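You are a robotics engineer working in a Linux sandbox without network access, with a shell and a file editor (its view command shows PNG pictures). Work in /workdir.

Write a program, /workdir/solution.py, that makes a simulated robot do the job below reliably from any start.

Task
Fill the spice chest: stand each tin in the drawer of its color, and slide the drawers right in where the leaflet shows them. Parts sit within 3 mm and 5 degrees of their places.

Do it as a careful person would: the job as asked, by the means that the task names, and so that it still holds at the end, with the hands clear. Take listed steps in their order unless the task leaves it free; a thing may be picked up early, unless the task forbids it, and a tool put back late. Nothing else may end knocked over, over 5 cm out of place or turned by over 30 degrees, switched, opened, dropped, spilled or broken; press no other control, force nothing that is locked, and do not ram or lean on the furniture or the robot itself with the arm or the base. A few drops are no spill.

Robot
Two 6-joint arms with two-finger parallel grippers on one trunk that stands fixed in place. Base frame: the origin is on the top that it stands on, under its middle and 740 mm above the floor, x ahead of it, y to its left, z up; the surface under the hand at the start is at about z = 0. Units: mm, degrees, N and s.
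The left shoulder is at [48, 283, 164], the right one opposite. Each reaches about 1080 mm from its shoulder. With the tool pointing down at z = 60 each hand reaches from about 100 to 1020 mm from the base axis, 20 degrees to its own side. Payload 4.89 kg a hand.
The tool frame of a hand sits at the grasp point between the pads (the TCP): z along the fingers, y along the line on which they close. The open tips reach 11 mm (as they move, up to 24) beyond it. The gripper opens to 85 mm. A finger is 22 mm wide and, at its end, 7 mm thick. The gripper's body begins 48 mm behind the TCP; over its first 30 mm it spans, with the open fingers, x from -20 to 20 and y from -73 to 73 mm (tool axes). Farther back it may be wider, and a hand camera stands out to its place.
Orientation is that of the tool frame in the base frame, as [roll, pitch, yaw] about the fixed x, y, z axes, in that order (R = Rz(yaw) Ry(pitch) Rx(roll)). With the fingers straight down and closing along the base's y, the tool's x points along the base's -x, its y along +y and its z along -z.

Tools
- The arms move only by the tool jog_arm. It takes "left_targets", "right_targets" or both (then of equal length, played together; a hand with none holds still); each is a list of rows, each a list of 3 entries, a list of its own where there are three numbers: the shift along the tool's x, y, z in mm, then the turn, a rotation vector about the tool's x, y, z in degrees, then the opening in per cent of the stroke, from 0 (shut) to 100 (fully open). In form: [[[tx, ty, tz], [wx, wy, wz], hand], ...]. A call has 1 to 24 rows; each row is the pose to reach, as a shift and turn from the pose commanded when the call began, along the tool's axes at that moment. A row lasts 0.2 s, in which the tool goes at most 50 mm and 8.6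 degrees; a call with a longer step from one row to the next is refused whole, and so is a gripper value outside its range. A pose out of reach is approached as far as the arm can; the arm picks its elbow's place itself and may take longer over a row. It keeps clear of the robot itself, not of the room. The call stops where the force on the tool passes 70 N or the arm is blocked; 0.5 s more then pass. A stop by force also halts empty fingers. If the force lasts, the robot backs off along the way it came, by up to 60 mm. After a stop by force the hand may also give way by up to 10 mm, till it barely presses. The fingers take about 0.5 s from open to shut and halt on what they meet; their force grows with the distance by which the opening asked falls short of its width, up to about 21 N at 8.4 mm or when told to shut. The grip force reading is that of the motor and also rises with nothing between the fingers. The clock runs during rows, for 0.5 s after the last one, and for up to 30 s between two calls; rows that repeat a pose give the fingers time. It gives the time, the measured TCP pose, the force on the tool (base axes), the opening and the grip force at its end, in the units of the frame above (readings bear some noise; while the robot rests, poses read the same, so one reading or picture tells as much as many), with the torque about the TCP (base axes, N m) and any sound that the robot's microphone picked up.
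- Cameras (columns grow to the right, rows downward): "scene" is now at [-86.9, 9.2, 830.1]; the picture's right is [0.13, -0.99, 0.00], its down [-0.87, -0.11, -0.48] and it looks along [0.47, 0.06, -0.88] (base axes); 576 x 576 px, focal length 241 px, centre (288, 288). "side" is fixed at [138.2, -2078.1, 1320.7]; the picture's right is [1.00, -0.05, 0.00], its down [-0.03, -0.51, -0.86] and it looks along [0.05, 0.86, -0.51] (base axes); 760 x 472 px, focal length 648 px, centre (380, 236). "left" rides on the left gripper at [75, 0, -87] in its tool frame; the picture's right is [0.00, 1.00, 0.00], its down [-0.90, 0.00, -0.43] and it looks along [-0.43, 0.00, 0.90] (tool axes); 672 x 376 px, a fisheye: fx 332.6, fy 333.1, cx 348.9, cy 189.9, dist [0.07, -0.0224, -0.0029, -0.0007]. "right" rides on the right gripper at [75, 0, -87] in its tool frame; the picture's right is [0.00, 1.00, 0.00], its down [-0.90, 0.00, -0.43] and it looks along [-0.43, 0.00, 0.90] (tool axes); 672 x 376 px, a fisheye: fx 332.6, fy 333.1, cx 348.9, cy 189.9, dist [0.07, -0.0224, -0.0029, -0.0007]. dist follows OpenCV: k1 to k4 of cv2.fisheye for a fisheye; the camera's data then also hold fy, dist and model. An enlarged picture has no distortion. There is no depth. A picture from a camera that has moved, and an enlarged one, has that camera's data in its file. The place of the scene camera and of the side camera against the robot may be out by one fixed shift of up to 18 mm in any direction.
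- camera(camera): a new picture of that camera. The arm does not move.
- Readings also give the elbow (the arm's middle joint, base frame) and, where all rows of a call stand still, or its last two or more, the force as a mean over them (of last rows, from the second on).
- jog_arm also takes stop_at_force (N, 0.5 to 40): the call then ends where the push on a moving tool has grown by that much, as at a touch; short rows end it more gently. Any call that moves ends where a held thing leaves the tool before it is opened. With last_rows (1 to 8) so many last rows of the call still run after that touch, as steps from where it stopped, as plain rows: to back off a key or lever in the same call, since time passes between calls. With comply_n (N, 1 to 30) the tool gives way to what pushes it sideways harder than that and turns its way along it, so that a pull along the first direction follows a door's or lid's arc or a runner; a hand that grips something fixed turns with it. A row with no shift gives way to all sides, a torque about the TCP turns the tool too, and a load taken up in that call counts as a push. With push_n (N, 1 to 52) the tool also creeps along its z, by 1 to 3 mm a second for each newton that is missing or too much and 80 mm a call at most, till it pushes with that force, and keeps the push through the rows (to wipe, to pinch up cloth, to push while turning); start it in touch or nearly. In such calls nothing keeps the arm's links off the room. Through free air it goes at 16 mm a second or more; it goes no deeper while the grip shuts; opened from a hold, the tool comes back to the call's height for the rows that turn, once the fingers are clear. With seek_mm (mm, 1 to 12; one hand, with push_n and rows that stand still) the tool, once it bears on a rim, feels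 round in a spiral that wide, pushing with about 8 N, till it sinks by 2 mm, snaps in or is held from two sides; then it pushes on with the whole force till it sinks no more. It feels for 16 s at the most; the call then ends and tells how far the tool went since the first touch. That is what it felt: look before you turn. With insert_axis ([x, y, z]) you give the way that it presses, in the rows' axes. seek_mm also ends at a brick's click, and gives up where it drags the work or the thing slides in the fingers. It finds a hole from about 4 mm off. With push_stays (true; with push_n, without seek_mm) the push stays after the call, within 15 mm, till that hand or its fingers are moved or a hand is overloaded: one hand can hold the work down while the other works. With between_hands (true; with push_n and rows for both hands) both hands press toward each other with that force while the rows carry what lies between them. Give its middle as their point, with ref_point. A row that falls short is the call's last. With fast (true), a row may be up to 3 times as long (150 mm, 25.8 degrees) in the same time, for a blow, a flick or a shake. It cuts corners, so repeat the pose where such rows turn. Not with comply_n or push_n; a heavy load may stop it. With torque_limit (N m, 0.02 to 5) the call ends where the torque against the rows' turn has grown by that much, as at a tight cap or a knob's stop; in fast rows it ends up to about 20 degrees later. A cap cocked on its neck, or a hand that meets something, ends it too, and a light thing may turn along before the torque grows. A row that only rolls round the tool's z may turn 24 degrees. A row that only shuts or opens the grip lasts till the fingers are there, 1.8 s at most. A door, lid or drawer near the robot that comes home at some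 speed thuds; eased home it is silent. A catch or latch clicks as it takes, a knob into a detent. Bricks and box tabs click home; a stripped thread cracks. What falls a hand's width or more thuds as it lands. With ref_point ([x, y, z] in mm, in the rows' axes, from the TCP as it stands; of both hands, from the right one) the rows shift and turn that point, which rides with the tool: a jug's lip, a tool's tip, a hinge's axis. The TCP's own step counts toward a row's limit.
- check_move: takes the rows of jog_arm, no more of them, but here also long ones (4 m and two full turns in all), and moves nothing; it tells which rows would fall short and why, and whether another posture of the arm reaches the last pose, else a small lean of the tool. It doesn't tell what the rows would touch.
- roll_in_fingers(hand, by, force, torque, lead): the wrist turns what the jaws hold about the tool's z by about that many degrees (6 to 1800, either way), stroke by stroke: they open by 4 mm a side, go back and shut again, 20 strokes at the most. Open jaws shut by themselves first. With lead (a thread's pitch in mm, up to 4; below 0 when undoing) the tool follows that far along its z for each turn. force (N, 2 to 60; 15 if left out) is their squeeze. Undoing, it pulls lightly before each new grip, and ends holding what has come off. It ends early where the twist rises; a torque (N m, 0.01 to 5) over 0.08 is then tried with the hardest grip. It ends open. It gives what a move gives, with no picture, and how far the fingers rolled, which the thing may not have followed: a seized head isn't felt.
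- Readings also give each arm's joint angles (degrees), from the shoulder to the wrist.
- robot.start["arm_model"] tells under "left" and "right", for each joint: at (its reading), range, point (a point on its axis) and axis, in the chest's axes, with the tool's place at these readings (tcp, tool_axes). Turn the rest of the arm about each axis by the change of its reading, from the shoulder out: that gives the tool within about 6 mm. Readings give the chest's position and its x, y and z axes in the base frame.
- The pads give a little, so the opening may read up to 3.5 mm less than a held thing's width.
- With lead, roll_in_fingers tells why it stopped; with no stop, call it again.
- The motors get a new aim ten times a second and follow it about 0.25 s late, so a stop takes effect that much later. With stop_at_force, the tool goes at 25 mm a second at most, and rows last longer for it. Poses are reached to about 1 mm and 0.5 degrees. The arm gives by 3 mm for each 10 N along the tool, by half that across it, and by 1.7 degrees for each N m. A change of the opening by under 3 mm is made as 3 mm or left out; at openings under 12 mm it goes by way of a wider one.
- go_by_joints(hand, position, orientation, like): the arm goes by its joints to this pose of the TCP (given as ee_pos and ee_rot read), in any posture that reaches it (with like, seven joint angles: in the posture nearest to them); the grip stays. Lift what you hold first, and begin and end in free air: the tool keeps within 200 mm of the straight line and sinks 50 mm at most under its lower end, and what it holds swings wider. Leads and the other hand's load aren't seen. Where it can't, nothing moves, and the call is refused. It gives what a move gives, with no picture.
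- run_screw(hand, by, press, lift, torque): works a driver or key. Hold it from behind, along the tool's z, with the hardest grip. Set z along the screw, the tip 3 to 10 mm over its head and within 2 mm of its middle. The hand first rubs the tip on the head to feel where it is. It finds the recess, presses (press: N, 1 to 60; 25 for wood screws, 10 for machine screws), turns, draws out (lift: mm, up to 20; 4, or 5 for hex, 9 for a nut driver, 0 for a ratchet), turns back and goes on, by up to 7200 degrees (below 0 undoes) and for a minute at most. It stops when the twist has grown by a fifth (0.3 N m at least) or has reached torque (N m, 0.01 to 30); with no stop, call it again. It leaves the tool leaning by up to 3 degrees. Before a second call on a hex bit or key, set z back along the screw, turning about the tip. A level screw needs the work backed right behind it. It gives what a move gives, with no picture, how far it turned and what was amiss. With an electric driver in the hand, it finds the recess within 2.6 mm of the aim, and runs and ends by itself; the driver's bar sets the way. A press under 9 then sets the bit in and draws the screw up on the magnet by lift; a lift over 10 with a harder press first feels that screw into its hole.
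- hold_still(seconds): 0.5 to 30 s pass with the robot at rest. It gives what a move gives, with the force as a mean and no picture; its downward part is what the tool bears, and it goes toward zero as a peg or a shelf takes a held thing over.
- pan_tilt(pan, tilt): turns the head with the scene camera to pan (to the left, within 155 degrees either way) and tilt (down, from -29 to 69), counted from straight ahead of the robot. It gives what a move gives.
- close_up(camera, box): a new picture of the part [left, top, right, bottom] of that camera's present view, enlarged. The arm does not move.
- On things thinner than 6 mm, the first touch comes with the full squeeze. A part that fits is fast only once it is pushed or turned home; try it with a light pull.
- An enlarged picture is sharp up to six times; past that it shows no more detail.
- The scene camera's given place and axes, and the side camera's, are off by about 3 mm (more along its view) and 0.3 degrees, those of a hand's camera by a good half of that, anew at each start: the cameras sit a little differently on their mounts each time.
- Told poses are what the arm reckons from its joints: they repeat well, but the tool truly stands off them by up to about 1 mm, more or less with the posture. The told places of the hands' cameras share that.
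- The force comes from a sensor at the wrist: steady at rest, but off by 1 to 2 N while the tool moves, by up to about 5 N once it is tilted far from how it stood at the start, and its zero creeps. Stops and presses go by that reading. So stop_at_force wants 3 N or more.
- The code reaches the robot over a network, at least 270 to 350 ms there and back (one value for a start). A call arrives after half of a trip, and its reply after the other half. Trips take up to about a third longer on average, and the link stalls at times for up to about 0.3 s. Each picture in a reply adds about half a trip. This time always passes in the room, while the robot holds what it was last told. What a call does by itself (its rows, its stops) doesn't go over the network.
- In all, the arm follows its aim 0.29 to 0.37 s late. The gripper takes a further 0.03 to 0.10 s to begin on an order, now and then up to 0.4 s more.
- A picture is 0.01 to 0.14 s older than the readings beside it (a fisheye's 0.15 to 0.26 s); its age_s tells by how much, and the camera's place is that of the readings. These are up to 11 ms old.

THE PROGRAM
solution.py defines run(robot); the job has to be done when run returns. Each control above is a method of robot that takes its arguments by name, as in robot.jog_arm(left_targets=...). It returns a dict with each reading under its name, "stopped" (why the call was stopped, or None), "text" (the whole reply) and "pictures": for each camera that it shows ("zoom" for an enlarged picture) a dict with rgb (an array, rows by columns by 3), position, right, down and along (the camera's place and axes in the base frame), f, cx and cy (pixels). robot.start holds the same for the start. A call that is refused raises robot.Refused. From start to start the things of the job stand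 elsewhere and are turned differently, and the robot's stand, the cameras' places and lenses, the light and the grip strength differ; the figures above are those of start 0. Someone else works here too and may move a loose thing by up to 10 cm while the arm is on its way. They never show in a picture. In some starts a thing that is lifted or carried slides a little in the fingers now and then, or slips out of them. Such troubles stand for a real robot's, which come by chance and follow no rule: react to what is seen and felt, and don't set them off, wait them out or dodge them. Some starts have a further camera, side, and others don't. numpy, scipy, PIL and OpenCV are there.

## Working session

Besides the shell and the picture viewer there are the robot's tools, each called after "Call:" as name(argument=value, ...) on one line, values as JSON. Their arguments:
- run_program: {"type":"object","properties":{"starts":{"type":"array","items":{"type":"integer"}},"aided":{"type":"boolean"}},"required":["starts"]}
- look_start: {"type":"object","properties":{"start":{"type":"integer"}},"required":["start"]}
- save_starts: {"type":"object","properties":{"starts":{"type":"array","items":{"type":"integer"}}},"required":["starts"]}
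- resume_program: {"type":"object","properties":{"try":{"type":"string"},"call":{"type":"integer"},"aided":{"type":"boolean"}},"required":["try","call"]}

Start 0 reads:
time_s: 0.0
left_ee_pos: [582.8, 240.5, 308.8]
left_ee_rot: [-180.0, 0.1, 180.0]
left_ft_force: [0.0, 0.0, 0.0]
left_torque: [0.0, 0.0, 0.0]
left_gripper_width: 85.0
left_finger_force: 0.1
left_joint angles: [4.9, 6.2, 0.0, 89.1, 95.3, 90.0, 4.9]
left_elbow: [105.0, 409.0, 586.9]
right_ee_pos: [364.1, -134.7, 389.0]
right_ee_rot: [179.8, -0.1, 180.0]
right_ft_force: [0.0, 0.0, 0.0]
right_torque: [0.0, 0.0, 0.0]
right_gripper_width: 85.0
right_finger_force: 0.0
right_joint angles: [24.3, -12.8, 0.0, 95.1, 82.3, 89.8, 24.3]
right_elbow: [-29.0, -452.1, 579.1]
chest position: [-0.0, 0.1, 164.0]
chest axes: [[1.0, 0.0, 0.0], [0.0, 1.0, 0.0], [0.0, 0.0, 1.0]]
head pan, tilt: [7.2, 61.4]
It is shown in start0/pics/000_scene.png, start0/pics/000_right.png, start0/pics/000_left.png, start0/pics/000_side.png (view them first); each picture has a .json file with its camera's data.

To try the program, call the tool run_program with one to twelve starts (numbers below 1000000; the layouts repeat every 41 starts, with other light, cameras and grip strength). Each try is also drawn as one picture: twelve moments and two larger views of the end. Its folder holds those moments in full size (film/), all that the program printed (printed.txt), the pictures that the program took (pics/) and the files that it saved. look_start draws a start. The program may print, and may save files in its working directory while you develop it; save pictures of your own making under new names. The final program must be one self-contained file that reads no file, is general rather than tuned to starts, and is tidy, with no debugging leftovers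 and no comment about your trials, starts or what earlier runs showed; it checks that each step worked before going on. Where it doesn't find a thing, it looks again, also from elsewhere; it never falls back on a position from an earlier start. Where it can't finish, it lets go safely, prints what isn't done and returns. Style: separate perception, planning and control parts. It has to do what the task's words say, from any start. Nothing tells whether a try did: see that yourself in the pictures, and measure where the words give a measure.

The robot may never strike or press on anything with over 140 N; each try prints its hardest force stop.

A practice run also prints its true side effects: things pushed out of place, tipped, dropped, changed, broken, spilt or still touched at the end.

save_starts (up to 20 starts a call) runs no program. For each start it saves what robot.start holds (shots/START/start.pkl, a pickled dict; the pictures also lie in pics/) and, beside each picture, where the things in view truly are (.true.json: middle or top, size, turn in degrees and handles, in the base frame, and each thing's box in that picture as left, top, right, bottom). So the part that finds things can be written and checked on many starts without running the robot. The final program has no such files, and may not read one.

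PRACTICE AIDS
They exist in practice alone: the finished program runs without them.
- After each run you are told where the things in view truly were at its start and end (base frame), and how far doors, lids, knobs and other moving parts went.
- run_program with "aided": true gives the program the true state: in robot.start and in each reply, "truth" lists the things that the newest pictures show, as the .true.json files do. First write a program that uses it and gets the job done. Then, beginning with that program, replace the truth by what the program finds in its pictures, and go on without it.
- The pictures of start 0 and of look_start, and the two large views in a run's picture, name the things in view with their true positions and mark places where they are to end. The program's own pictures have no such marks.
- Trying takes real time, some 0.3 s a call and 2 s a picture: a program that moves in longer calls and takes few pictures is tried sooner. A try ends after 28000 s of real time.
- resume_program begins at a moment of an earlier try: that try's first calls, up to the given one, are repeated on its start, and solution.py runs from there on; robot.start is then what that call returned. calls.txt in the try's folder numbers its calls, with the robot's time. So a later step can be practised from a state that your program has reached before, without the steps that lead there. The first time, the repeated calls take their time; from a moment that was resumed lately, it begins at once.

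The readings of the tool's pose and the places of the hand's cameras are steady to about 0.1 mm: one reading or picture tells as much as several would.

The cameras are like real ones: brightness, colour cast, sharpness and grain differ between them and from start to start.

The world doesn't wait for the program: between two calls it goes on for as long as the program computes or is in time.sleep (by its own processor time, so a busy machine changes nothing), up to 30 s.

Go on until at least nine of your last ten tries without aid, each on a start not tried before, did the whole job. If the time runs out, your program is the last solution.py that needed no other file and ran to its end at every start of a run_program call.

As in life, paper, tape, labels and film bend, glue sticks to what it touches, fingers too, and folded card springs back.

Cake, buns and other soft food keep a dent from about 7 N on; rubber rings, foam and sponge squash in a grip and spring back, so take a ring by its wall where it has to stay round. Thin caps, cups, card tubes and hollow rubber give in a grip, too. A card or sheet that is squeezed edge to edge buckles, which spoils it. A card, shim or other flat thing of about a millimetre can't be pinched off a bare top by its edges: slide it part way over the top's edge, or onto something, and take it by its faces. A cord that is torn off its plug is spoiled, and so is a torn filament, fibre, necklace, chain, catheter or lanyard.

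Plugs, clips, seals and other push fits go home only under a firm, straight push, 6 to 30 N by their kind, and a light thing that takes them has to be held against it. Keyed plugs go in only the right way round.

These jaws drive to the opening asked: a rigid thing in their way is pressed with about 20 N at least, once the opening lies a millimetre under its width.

```bash
cd /workdir; ls -laR . | head -50; for f in start0/pics/*.json; do echo $f; cat $f; echo; done; nproc; python3 -V
```

```text
.:
total 16
drwxr-xr-x  4 agent agent 4096 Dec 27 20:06 .
drwxr-xr-x 22 root  root  4096 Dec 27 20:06 ..
drwxr-xr-x  2 agent agent 4096 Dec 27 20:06 pics
drwxr-xr-x  3 agent agent 4096 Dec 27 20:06 start0

./pics:
total 8
drwxr-xr-x 2 agent agent 4096 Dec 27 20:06 .
drwxr-xr-x 4 agent agent 4096 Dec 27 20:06 ..

./start0:
total 12
drwxr-xr-x 3 agent agent 4096 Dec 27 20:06 .
drwxr-xr-x 4 agent agent 4096 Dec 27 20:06 ..
drwxr-xr-x 2 agent agent 4096 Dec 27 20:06 pics

./start0/pics:
total 1696
drwxr-xr-x 2 agent agent   4096 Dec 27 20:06 .
drwxr-xr-x 3 agent agent   4096 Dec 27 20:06 ..
-rw-r--r-- 1 agent agent    269 Jan  1  1970 000_left.json
-rw-r--r-- 1 agent agent 282149 Jan  1  1970 000_left.png
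-rw-r--r-- 1 agent agent    269 Jan  1  1970 000_right.json
-rw-r--r-- 1 agent agent 385819 Jan  1  1970 000_right.png
-rw-r--r-- 1 agent agent    191 Jan  1  1970 000_scene.json
-rw-r--r-- 1 agent agent 514514 Jan  1  1970 000_scene.png
-rw-r--r-- 1 agent agent    198 Jan  1  1970 000_side.json
-rw-r--r-- 1 agent agent 521590 Jan  1  1970 000_side.png
start0/pics/000_left.json
{"position": [508.0, 240.3, 394.9], "right": [0.0013, 1.0, -0.0016], "down": [0.9022, -0.0005, 0.4314], "along": [0.4314, -0.002, -0.9022], "f": 332.6, "cx": 348.9, "cy": 189.9, "fy": 333.1, "dist": [0.07, -0.0224, -0.0029, -0.0007], "model": "fisheye", "age_s": 0.224}
start0/pics/000_right.json
{"position": [289.3, -135.3, 476.3], "right": [0.0023, 1.0, 0.0029], "down": [0.9032, -0.0033, 0.4293], "along": [0.4293, 0.0016, -0.9032], "f": 332.6, "cx": 348.9, "cy": 189.9, "fy": 333.1, "dist": [0.07, -0.0224, -0.0029, -0.0007], "model": "fisheye", "age_s": 0.169}
start0/pics/000_scene.json
{"position": [-86.9, 9.2, 830.1], "right": [0.1251, -0.9921, 0.0], "down": [-0.8711, -0.1098, -0.4787], "along": [0.4749, 0.0599, -0.878], "f": 241.4, "cx": 288.0, "cy": 288.0, "age_s": 0.09}
start0/pics/000_side.json
{"position": [138.2, -2078.1, 1320.7], "right": [0.9986, -0.0538, 0.0], "down": [-0.0275, -0.5098, -0.8599], "along": [0.0463, 0.8586, -0.5105], "f": 648.4, "cx": 380.0, "cy": 236.0, "age_s": 0.069}
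2
Python 3.13.15
```

View /workdir/start0/pics/000_scene.png

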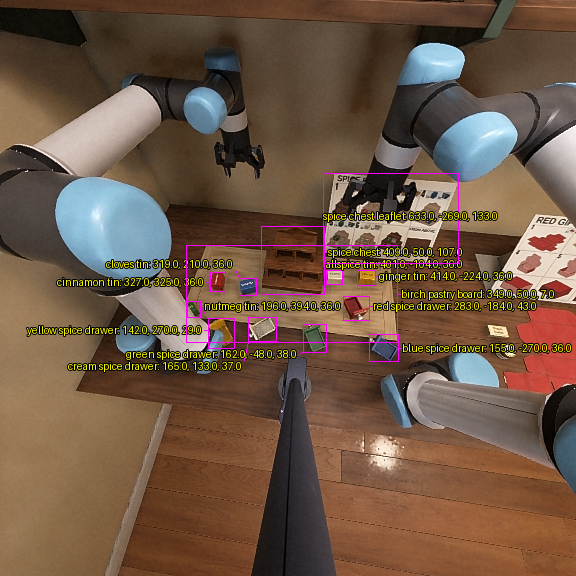

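View /workdir/start0/pics/000_right.png

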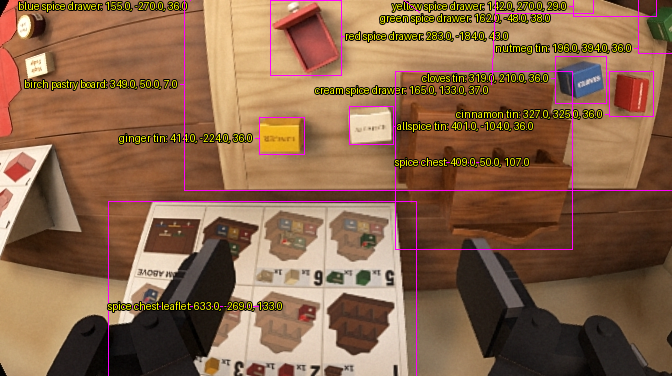

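View /workdir/start0/pics/000_left.png

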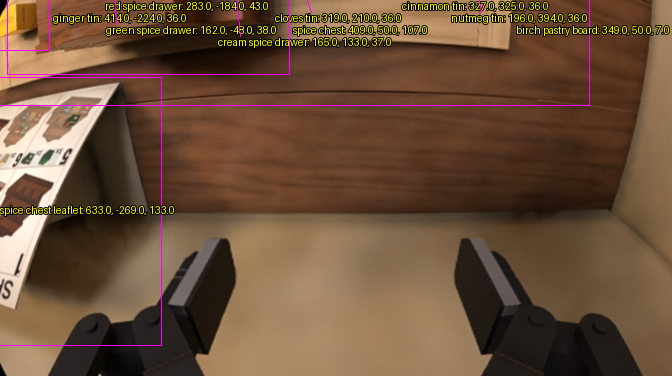

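View /workdir/start0/pics/000_side.png

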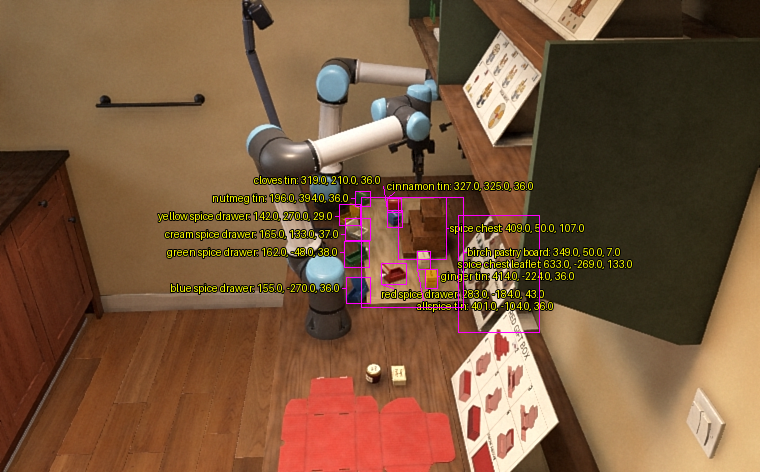

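Call:
save_starts(starts=[0,1,2,3,4,5,6,7,8,9,10,11,12,13,14,15,16,17,18,19])

```text
shots/0: start.pkl, pics/000_scene.true.json, pics/000_right.true.json, pics/000_left.true.json, pics/000_side.true.json
shots/1: start.pkl, pics/000_scene.true.json, pics/000_right.true.json, pics/000_left.true.json, pics/000_side.true.json
shots/2: start.pkl, pics/000_scene.true.json, pics/000_right.true.json, pics/000_left.true.json, pics/000_side.true.json
shots/3: start.pkl, pics/000_scene.true.json, pics/000_right.true.json, pics/000_left.true.json, pics/000_side.true.json
shots/4: start.pkl, pics/000_scene.true.json, pics/000_right.true.json, pics/000_left.true.json, pics/000_side.true.json
shots/5: start.pkl, pics/000_scene.true.json, pics/000_right.true.json, pics/000_left.true.json, pics/000_side.true.json
shots/6: start.pkl, pics/000_scene.true.json, pics/000_right.true.json, pics/000_left.true.json, pics/000_side.true.json
shots/7: start.pkl, pics/000_scene.true.json, pics/000_right.true.json, pics/000_left.true.json, pics/000_side.true.json
shots/8: start.pkl, pics/000_scene.true.json, pics/000_right.true.json, pics/000_left.true.json, pics/000_side.true.json
shots/9: start.pkl, pics/000_scene.true.json, pics/000_right.true.json, pics/000_left.true.json, pics/000_side.true.json
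shots/10: start.pkl, pics/000_scene.true.json, pics/000_right.true.json, pics/000_left.true.json, pics/000_side.true.json
shots/11: start.pkl, pics/000_scene.true.json, pics/000_right.true.json, pics/000_left.true.json, pics/000_side.true.json
shots/12: start.pkl, pics/000_scene.true.json, pics/000_right.true.json, pics/000_left.true.json, pics/000_side.true.json
shots/13: start.pkl, pics/000_scene.true.json, pics/000_right.true.json, pics/000_left.true.json, pics/000_side.true.json
shots/14: start.pkl, pics/000_scene.true.json, pics/000_right.true.json, pics/000_left.true.json, pics/000_side.true.json
shots/15: start.pkl, pics/000_scene.true.json, pics/000_right.true.json, pics/000_left.true.json, pics/000_side.true.json
shots/16: start.pkl, pics/000_scene.true.json, pics/000_right.true.json, pics/000_left.true.json, pics/000_side.true.json
shots/17: start.pkl, pics/000_scene.true.json, pics/000_right.true.json, pics/000_left.true.json, pics/000_side.true.json
shots/18: start.pkl, pics/000_scene.true.json, pics/000_right.true.json, pics/000_left.true.json, pics/000_side.true.json
shots/19: start.pkl, pics/000_scene.true.json, pics/000_right.true.json, pics/000_left.true.json, pics/000_side.true.json
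```

Call:
look_start(start=1)

```text
time_s: 0.0
left_ee_pos: [604.5, 320.1, 311.7]
left_ee_rot: [180.0, 0.0, 179.9]
left_ft_force: [0.0, 0.0, 0.0]
left_torque: [0.0, 0.0, 0.0]
left_gripper_width: 85.2
left_finger_force: 0.0
left_joint angles: [-3.6, 6.3, 0.0, 88.5, 94.7, 90.0, -3.7]
left_elbow: [107.0, 416.0, 585.9]
right_ee_pos: [653.4, -282.1, 311.9]
right_ee_rot: [-180.0, 0.0, 180.0]
right_ft_force: [0.0, 0.0, 0.0]
right_torque: [0.0, 0.0, 0.0]
right_gripper_width: 85.2
right_finger_force: 0.1
right_joint angles: [0.4, 14.0, 0.0, 79.3, 93.3, 90.0, 0.4]
right_elbow: [163.0, -412.1, 575.9]
chest position: [0.1, -0.1, 163.9]
chest axes: [[1.0, 0.0, 0.0], [0.0, 1.0, 0.0], [0.0, 0.0, 1.0]]
head pan, tilt: [12.3, 60.7]
pictures: runs/002_start1/pics/000_scene.png, runs/002_start1/pics/000_right.png, runs/002_start1/pics/000_left.png, runs/002_start1/pics/000_side.png
```

Call:
save_starts(starts=[20,21,22,23,24,25,26,27,28,29,30,31,32,33,34,35,36,37,38,39])

```text
shots/20: start.pkl, pics/000_scene.true.json, pics/000_right.true.json, pics/000_left.true.json, pics/000_side.true.json
shots/21: start.pkl, pics/000_scene.true.json, pics/000_right.true.json, pics/000_left.true.json, pics/000_side.true.json
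shots/22: start.pkl, pics/000_scene.true.json, pics/000_right.true.json, pics/000_left.true.json, pics/000_side.true.json
shots/23: start.pkl, pics/000_scene.true.json, pics/000_right.true.json, pics/000_left.true.json, pics/000_side.true.json
shots/24: start.pkl, pics/000_scene.true.json, pics/000_right.true.json, pics/000_left.true.json, pics/000_side.true.json
shots/25: start.pkl, pics/000_scene.true.json, pics/000_right.true.json, pics/000_left.true.json, pics/000_side.true.json
shots/26: start.pkl, pics/000_scene.true.json, pics/000_right.true.json, pics/000_left.true.json, pics/000_side.true.json
shots/27: start.pkl, pics/000_scene.true.json, pics/000_right.true.json, pics/000_left.true.json, pics/000_side.true.json
shots/28: start.pkl, pics/000_scene.true.json, pics/000_right.true.json, pics/000_left.true.json, pics/000_side.true.json
shots/29: start.pkl, pics/000_scene.true.json, pics/000_right.true.json, pics/000_left.true.json, pics/000_side.true.json
shots/30: start.pkl, pics/000_scene.true.json, pics/000_right.true.json, pics/000_left.true.json, pics/000_side.true.json
shots/31: start.pkl, pics/000_scene.true.json, pics/000_right.true.json, pics/000_left.true.json, pics/000_side.true.json
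shots/32: start.pkl, pics/000_scene.true.json, pics/000_right.true.json, pics/000_left.true.json, pics/000_side.true.json
shots/33: start.pkl, pics/000_scene.true.json, pics/000_right.true.json, pics/000_left.true.json, pics/000_side.true.json
shots/34: start.pkl, pics/000_scene.true.json, pics/000_right.true.json, pics/000_left.true.json, pics/000_side.true.json
shots/35: start.pkl, pics/000_scene.true.json, pics/000_right.true.json, pics/000_left.true.json, pics/000_side.true.json
shots/36: start.pkl, pics/000_scene.true.json, pics/000_right.true.json, pics/000_left.true.json, pics/000_side.true.json
shots/37: start.pkl, pics/000_scene.true.json, pics/000_right.true.json, pics/000_left.true.json, pics/000_side.true.json
shots/38: start.pkl, pics/000_scene.true.json, pics/000_right.true.json, pics/000_left.true.json, pics/000_side.true.json
shots/39: start.pkl, pics/000_scene.true.json, pics/000_right.true.json, pics/000_left.true.json, pics/000_side.true.json
```

```bash
cd /workdir; cat shots/0/pics/000_scene.true.json; echo; python3 -c "
import pickle
s=pickle.load(open('shots/0/start.pkl','rb'))
for k,v in s.items():
    if k!='pictures': print(k,v)
for k,v in s['pictures'].items(): print(k,{a:(b if a!='rgb' else b.shape) for a,b in v.items()})
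"; ls shots/0/pics; pip list 2>/dev/null; free -g
```

```text
{"time_s": 0.0, "things": [{"name": "red spice drawer", "centre": [283.0, -184.0, 43.0], "size": [57.0, 89.0, 57.0], "yaw": -65.0, "tilt": 0, "foot_top_z": [14.0, 71.0], "box": [343, 296, 369, 320]}, {"name": "cinnamon tin", "centre": [327.0, 325.0, 36.0], "size": [38.0, 54.0, 44.0], "yaw": 95.0, "tilt": 0, "foot_top_z": [14.0, 58.0], "box": [210, 272, 225, 291]}, {"name": "yellow spice drawer", "centre": [142.0, 270.0, 29.0], "size": [57.0, 89.0, 57.0], "yaw": 131.0, "tilt": 0, "foot_top_z": [0.0, 57.0], "box": [208, 318, 234, 348]}, {"name": "ginger tin", "centre": [414.0, -224.0, 36.0], "size": [38.0, 54.0, 44.0], "yaw": 178.0, "tilt": 0, "foot_top_z": [14.0, 58.0], "box": [357, 270, 375, 285]}, {"name": "blue spice drawer", "centre": [155.0, -270.0, 36.0], "size": [57.0, 89.0, 57.0], "yaw": 152.0, "tilt": 19, "foot_top_z": [-1.0, 73.0], "box": [369, 334, 398, 361]}, {"name": "cloves tin", "centre": [319.0, 210.0, 36.0], "size": [38.0, 54.0, 44.0], "yaw": 22.0, "tilt": 0, "foot_top_z": [14.0, 58.0], "box": [239, 278, 256, 295]}, {"name": "green spice drawer", "centre": [162.0, -48.0, 38.0], "size": [57.0, 89.0, 57.0], "yaw": 118.0, "tilt": 11, "foot_top_z": [-1.0, 76.0], "box": [303, 324, 326, 352]}, {"name": "nutmeg tin", "centre": [196.0, 394.0, 36.0], "size": [38.0, 54.0, 44.0], "yaw": -139.0, "tilt": 0, "foot_top_z": [14.0, 58.0], "box": [187, 301, 200, 317]}, {"name": "cream spice drawer", "centre": [165.0, 133.0, 37.0], "size": [57.0, 89.0, 57.0], "yaw": -142.0, "tilt": 14, "foot_top_z": [-2.0, 77.0], "box": [248, 317, 276, 341]}, {"name": "allspice tin", "centre": [401.0, -104.0, 36.0], "size": [38.0, 54.0, 44.0], "yaw": 5.0, "tilt": 0, "foot_top_z": [14.0, 58.0], "box": [326, 270, 342, 284]}, {"name":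 "spice chest", "centre": [409.0, 50.0, 107.0], "size": [224.0, 156.0, 186.0], "yaw": -90.0, "tilt": 0, "foot_top_z": [14.0, 200.0], "box": [261, 226, 324, 294]}, {"name": "spice chest leaflet", "centre": [633.0, -269.0, 133.0], "size": [420.0, 193.0, 265.0], "yaw": -90.0, "tilt": 0, "foot_top_z": [0.0, 265.0], "box": [323, 173, 458, 263]}, {"name": "birch pastry board", "centre": [349.0, 50.0, 7.0], "size": [760.0, 320.0, 14.0], "yaw": -90.0, "tilt": 0, "foot_top_z": [0.0, 14.0], "box": [186, 245, 397, 342]}]}
stopped None
text time_s: 0.0
left_ee_pos: [582.8, 240.5, 308.8]
left_ee_rot: [-180.0, 0.1, 180.0]
left_ft_force: [0.0, 0.0, 0.0]
left_torque: [0.0, 0.0, 0.0]
left_gripper_width: 85.0
left_finger_force: 0.1
left_joint angles: [4.9, 6.2, 0.0, 89.1, 95.3, 90.0, 4.9]
left_elbow: [105.0, 409.0, 586.9]
right_ee_pos: [364.1, -134.7, 389.0]
right_ee_rot: [179.8, -0.1, 180.0]
right_ft_force: [0.0, 0.0, 0.0]
right_torque: [0.0, 0.0, 0.0]
right_gripper_width: 85.0
right_finger_force: 0.0
right_joint angles: [24.3, -12.8, 0.0, 95.1, 82.3, 89.8, 24.3]
right_elbow: [-29.0, -452.1, 579.1]
chest position: [-0.0, 0.1, 164.0]
chest axes: [[1.0, 0.0, 0.0], [0.0, 1.0, 0.0], [0.0, 0.0, 1.0]]
head pan, tilt: [7.2, 61.4]
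time_s 0.0
left_ee_pos [582.8, 240.5, 308.8]
left_ee_rot [-180.0, 0.1, 180.0]
left_ft_force [0.0, 0.0, 0.0]
left_torque [0.0, 0.0, 0.0]
left_gripper_width 85.0
left_finger_force 0.1
left_joint angles [4.9, 6.2, 0.0, 89.1, 95.3, 90.0, 4.9]
left_elbow [105.0, 409.0, 586.9]
right_ee_pos [364.1, -134.7, 389.0]
right_ee_rot [179.8, -0.1, 180.0]
right_ft_force [0.0, 0.0, 0.0]
right_torque [0.0, 0.0, 0.0]
right_gripper_width 85.0
right_finger_force 0.0
right_joint angles [24.3, -12.8, 0.0, 95.1, 82.3, 89.8, 24.3]
right_elbow [-29.0, -452.1, 579.1]
chest position [-0.0, 0.1, 164.0]
chest axes [[1.0, 0.0, 0.0], [0.0, 1.0, 0.0], [0.0, 0.0, 1.0]]
head pan, tilt [7.2, 61.4]
arm_model {'left': {'at': [4.91, 6.16, 0.0, 89.08, 95.3, 89.96, 4.92], 'range': [[-170.0, 170.0], [-95.0, 112.0], [0.0, 0.0], [2.0, 164.0], [-66.0, 273.0], [-170.0, 170.0], [-175.0, 175.0]], 'point': [[60.0, 420.0, 0.0], [48.2, 282.5, 0.0], [48.2, 282.5, 0.0], [104.9, 409.1, 422.6], [493.8, 375.7, 386.8], [482.9, 249.1, 386.8], [582.6, 240.5, 286.9]], 'axis': [[0.0, 0.0, -1.0], [0.0857, 0.9963, 0.0], [0.0, 0.0, 0.0], [0.0857, 0.9963, 0.0], [-0.0857, -0.9963, 0.0], [0.9963, -0.0857, 0.001], [-0.0009, 0.0007, 1.0]], 'slides': [False, False, False, False, False, False, False], 'tcp': [582.8, 240.4, 144.8], 'tool_axes': [[-1.0, -0.0001, -0.0009], [-0.0001, 1.0, -0.0007], [0.0009, -0.0007, -1.0]]}, 'right': {'at': [24.29, -12.78, 0.0, 95.11, 82.35, 89.79, 24.33], 'range': [[-170.0, 170.0], [-95.0, 112.0], [0.0, 0.0], [2.0, 164.0], [-66.0, 273.0], [-170.0, 170.0], [-175.0, 175.0]], 'point': [[60.0, -420.0, 0.0], [3.2, -294.2, 0.0], [3.2, -294.2, 0.0], [-28.6, -452.3, 414.5], [325.5, -292.5, 466.9], [273.2, -176.7, 466.9], [364.3, -135.2, 366.9]], 'axis': [[0.0, 0.0, 1.0], [-0.4114, 0.9115, 0.0], [0.0, 0.0, 0.0], [-0.4114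, 0.9115, 0.0], [0.4114, -0.9115, 0.0], [-0.9115, -0.4114, -0.0004], [-0.0011, 0.0035, -1.0]], 'slides': [False, False, False, False, False, False, False], 'tcp': [364.1, -134.7, 224.9], 'tool_axes': [[-1.0, 0.0007, 0.0011], [0.0007, 1.0, 0.0035], [-0.0011, 0.0035, -1.0]]}}
scene {'position': array([-86.9,   9.2, 830.1]), 'right': array([ 0.1251, -0.9921,  0.    ]), 'down': array([-0.8711, -0.1098, -0.4787]), 'along': array([ 0.4749,  0.0599, -0.878 ]), 'f': 241.4, 'cx': 288.0, 'cy': 288.0, 'age_s': 0.09, 'rgb': (576, 576, 3)}
right {'position': array([ 289.3, -135.3,  476.3]), 'right': array([0.0023, 1.    , 0.0029]), 'down': array([ 0.9032, -0.0033,  0.4293]), 'along': array([ 0.4293,  0.0016, -0.9032]), 'f': 332.6, 'cx': 348.9, 'cy': 189.9, 'fy': 333.1, 'dist': array([ 0.07  , -0.0224, -0.0029, -0.0007]), 'model': 'fisheye', 'age_s': 0.169, 'rgb': (376, 672, 3)}
left {'position': array([508. , 240.3, 394.9]), 'right': array([ 0.0013,  1.    , -0.0016]), 'down': array([ 9.022e-01, -5.000e-04,  4.314e-01]), 'along': array([ 0.4314, -0.002 , -0.9022]), 'f': 332.6, 'cx': 348.9, 'cy': 189.9, 'fy': 333.1, 'dist': array([ 0.07  , -0.0224, -0.0029, -0.0007]), 'model': 'fisheye', 'age_s': 0.224, 'rgb': (376, 672, 3)}
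side {'position': array([  138.2, -2078.1,  1320.7]), 'right': array([ 0.9986, -0.0538,  0.    ]), 'down': array([-0.0275, -0.5098, -0.8599]), 'along': array([ 0.0463,  0.8586, -0.5105]), 'f': 648.4, 'cx': 380.0, 'cy': 236.0, 'age_s': 0.069, 'rgb': (472, 760, 3)}
000_left.json
000_left.png
000_left.true.json
000_right.json
000_right.png
000_right.true.json
000_scene.json
000_scene.png
000_scene.true.json
000_side.json
000_side.png
000_side.true.json
               total        used        free      shared  buff/cache   available
Mem:               3           0           3           0           0           3
Swap:              0           0           0
```

View /workdir/runs/002_start1/pics/000_scene.png

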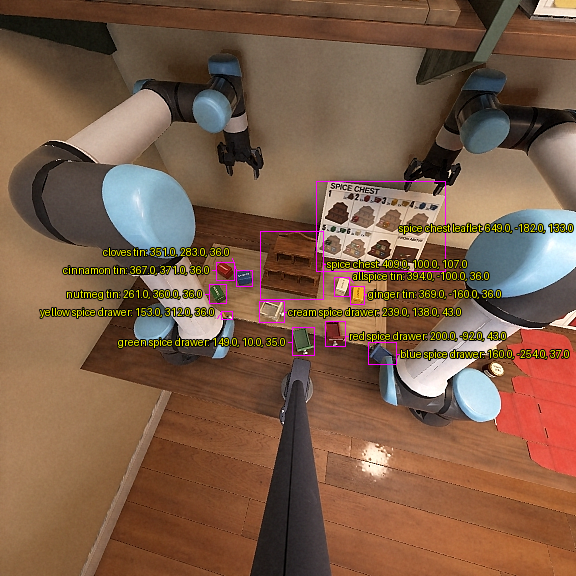

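Call:
save_starts(starts=[40,41,42,82])

```text
shots/40: start.pkl, pics/000_scene.true.json, pics/000_right.true.json, pics/000_left.true.json, pics/000_side.true.json
shots/41: start.pkl, pics/000_scene.true.json, pics/000_right.true.json, pics/000_left.true.json, pics/000_side.true.json
shots/42: start.pkl, pics/000_scene.true.json, pics/000_right.true.json, pics/000_left.true.json, pics/000_side.true.json
shots/82: start.pkl, pics/000_scene.true.json, pics/000_right.true.json, pics/000_left.true.json, pics/000_side.true.json
```

```bash
cd /workdir; cat > tab.py <<'E'
import json,glob,pickle
for s in range(40):
    T={}
    for f in glob.glob(f'shots/{s}/pics/*.true.json'):
        for t in json.load(open(f))['things']: T[t['name']]=t
    st=pickle.load(open(f'shots/{s}/start.pkl','rb'))
    print('==',s,st['left_ee_pos'],st['right_ee_pos'],st['head pan, tilt'], list(st['pictures']), st['chest position'])
    o=[]
    for n in sorted(T,key=lambda n:(n.split()[-1],n)):
        t=T[n]; o.append(f"{n.split()[0][:4]}{n.split()[-1][0].upper()}({t['centre'][0]:.0f},{t['centre'][1]:.0f},y{t['yaw']:.0f}"+(f",t{t['tilt']}" if t['tilt'] else '')+(",T" if t['foot_top_z'][0]<5 and not t['tilt'] else '')+")")
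    print('  ',' '.join(o))
E
python3 tab.py; python3 - <<'E'
import json,glob
S={}
for f in glob.glob('/workdir/shots/*/pics/*.true.json'):
    for t in json.load(open(f))['things']: S.setdefault(t['name'],set()).add(tuple(t['size']))
for k in S: print(k,S[k])
E
python3 -c "import cv2,scipy,numpy;print(cv2.__version__,scipy.__version__,numpy.__version__)"; python3 -c "import matplotlib"; which gcc g++
```

```text
== 0 [582.8, 240.5, 308.8] [364.1, -134.7, 389.0] [7.2, 61.4] ['scene', 'right', 'left', 'side'] [-0.0, 0.1, 164.0]
   bircB(349,50,y-90,T) spicC(409,50,y-90) blueD(155,-270,y152,t19) creaD(165,133,y-142,t14) greeD(162,-48,y118,t11) redD(283,-184,y-65) yellD(142,270,y131,T) spicL(633,-269,y-90,T) allsT(401,-104,y5) cinnT(327,325,y95) clovT(319,210,y22) gingT(414,-224,y178) nutmT(196,394,y-139)
== 1 [604.5, 320.1, 311.7] [653.4, -282.1, 311.9] [12.3, 60.7] ['scene', 'right', 'left', 'side'] [0.1, -0.1, 163.9]
   spicC(409,100,y-90) blueD(160,-254,y151,t23) creaD(239,138,y-8) greeD(149,10,y-63,t15) redD(200,-92,y-76) yellD(153,312,y42,t19) spicL(649,-182,y-89,T) allsT(394,-100,y81) cinnT(367,371,y158) clovT(351,283,y28) gingT(369,-160,y-90) nutmT(261,360,y136)
== 2 [605.4, 481.5, 362.3] [372.4, -110.8, 383.0] [17.2, 59.4] ['scene', 'right', 'left', 'side'] [0.1, -0.1, 164.0]
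   bircB(349,100,y-90,T) spicC(409,100,y-90) blueD(163,-201,y-88,t18) creaD(232,149,y-105) greeD(172,44,y-59,t17) redD(165,-74,y126,t12) yellD(261,253,y158) spicL(644,-162,y-88,T) allsT(389,-80,y-90) cinnT(354,428,y-60) clovT(411,340,y-123) gingT(401,-183,y180) nutmT(207,391,y-166)
red spice drawer {(57.0, 89.0, 57.0)}
cinnamon tin {(38.0, 54.0, 44.0)}
yellow spice drawer {(57.0, 89.0, 57.0)}
ginger tin {(38.0, 54.0, 44.0)}
blue spice drawer {(57.0, 89.0, 57.0)}
cloves tin {(38.0, 54.0, 44.0)}
green spice drawer {(57.0, 89.0, 57.0)}
nutmeg tin {(38.0, 54.0, 44.0)}
cream spice drawer {(57.0, 89.0, 57.0)}
allspice tin {(38.0, 54.0, 44.0)}
spice chest {(224.0, 156.0, 186.0)}
spice chest leaflet {(420.0, 193.0, 265.0)}
birch pastry board {(760.0, 320.0, 14.0)}
pudding carrier leaflet {(420.0, 193.0, 265.0)}
4.12.0 1.16.1 2.3.5Traceback (most recent call last):
  File "/workdir/tab.py", line 7, in <module>
    print('==',s,st['left_ee_pos'],st['right_ee_pos'],st['head pan, tilt'], list(st['pictures']), st['chest position'])
                                                      ~~^^^^^^^^^^^^^^^^^^
KeyError: 'head pan, tilt'
Traceback (most recent call last):
  File "<string>", line 1, in <module>
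    import matplotlib
ModuleNotFoundError: No module named 'matplotlib'
which: no gcc in (/usr/local/sbin:/usr/local/bin:/usr/sbin:/usr/bin:/sbin:/bin)
which: no g++ in (/usr/local/sbin:/usr/local/bin:/usr/sbin:/usr/bin:/sbin:/bin)
```

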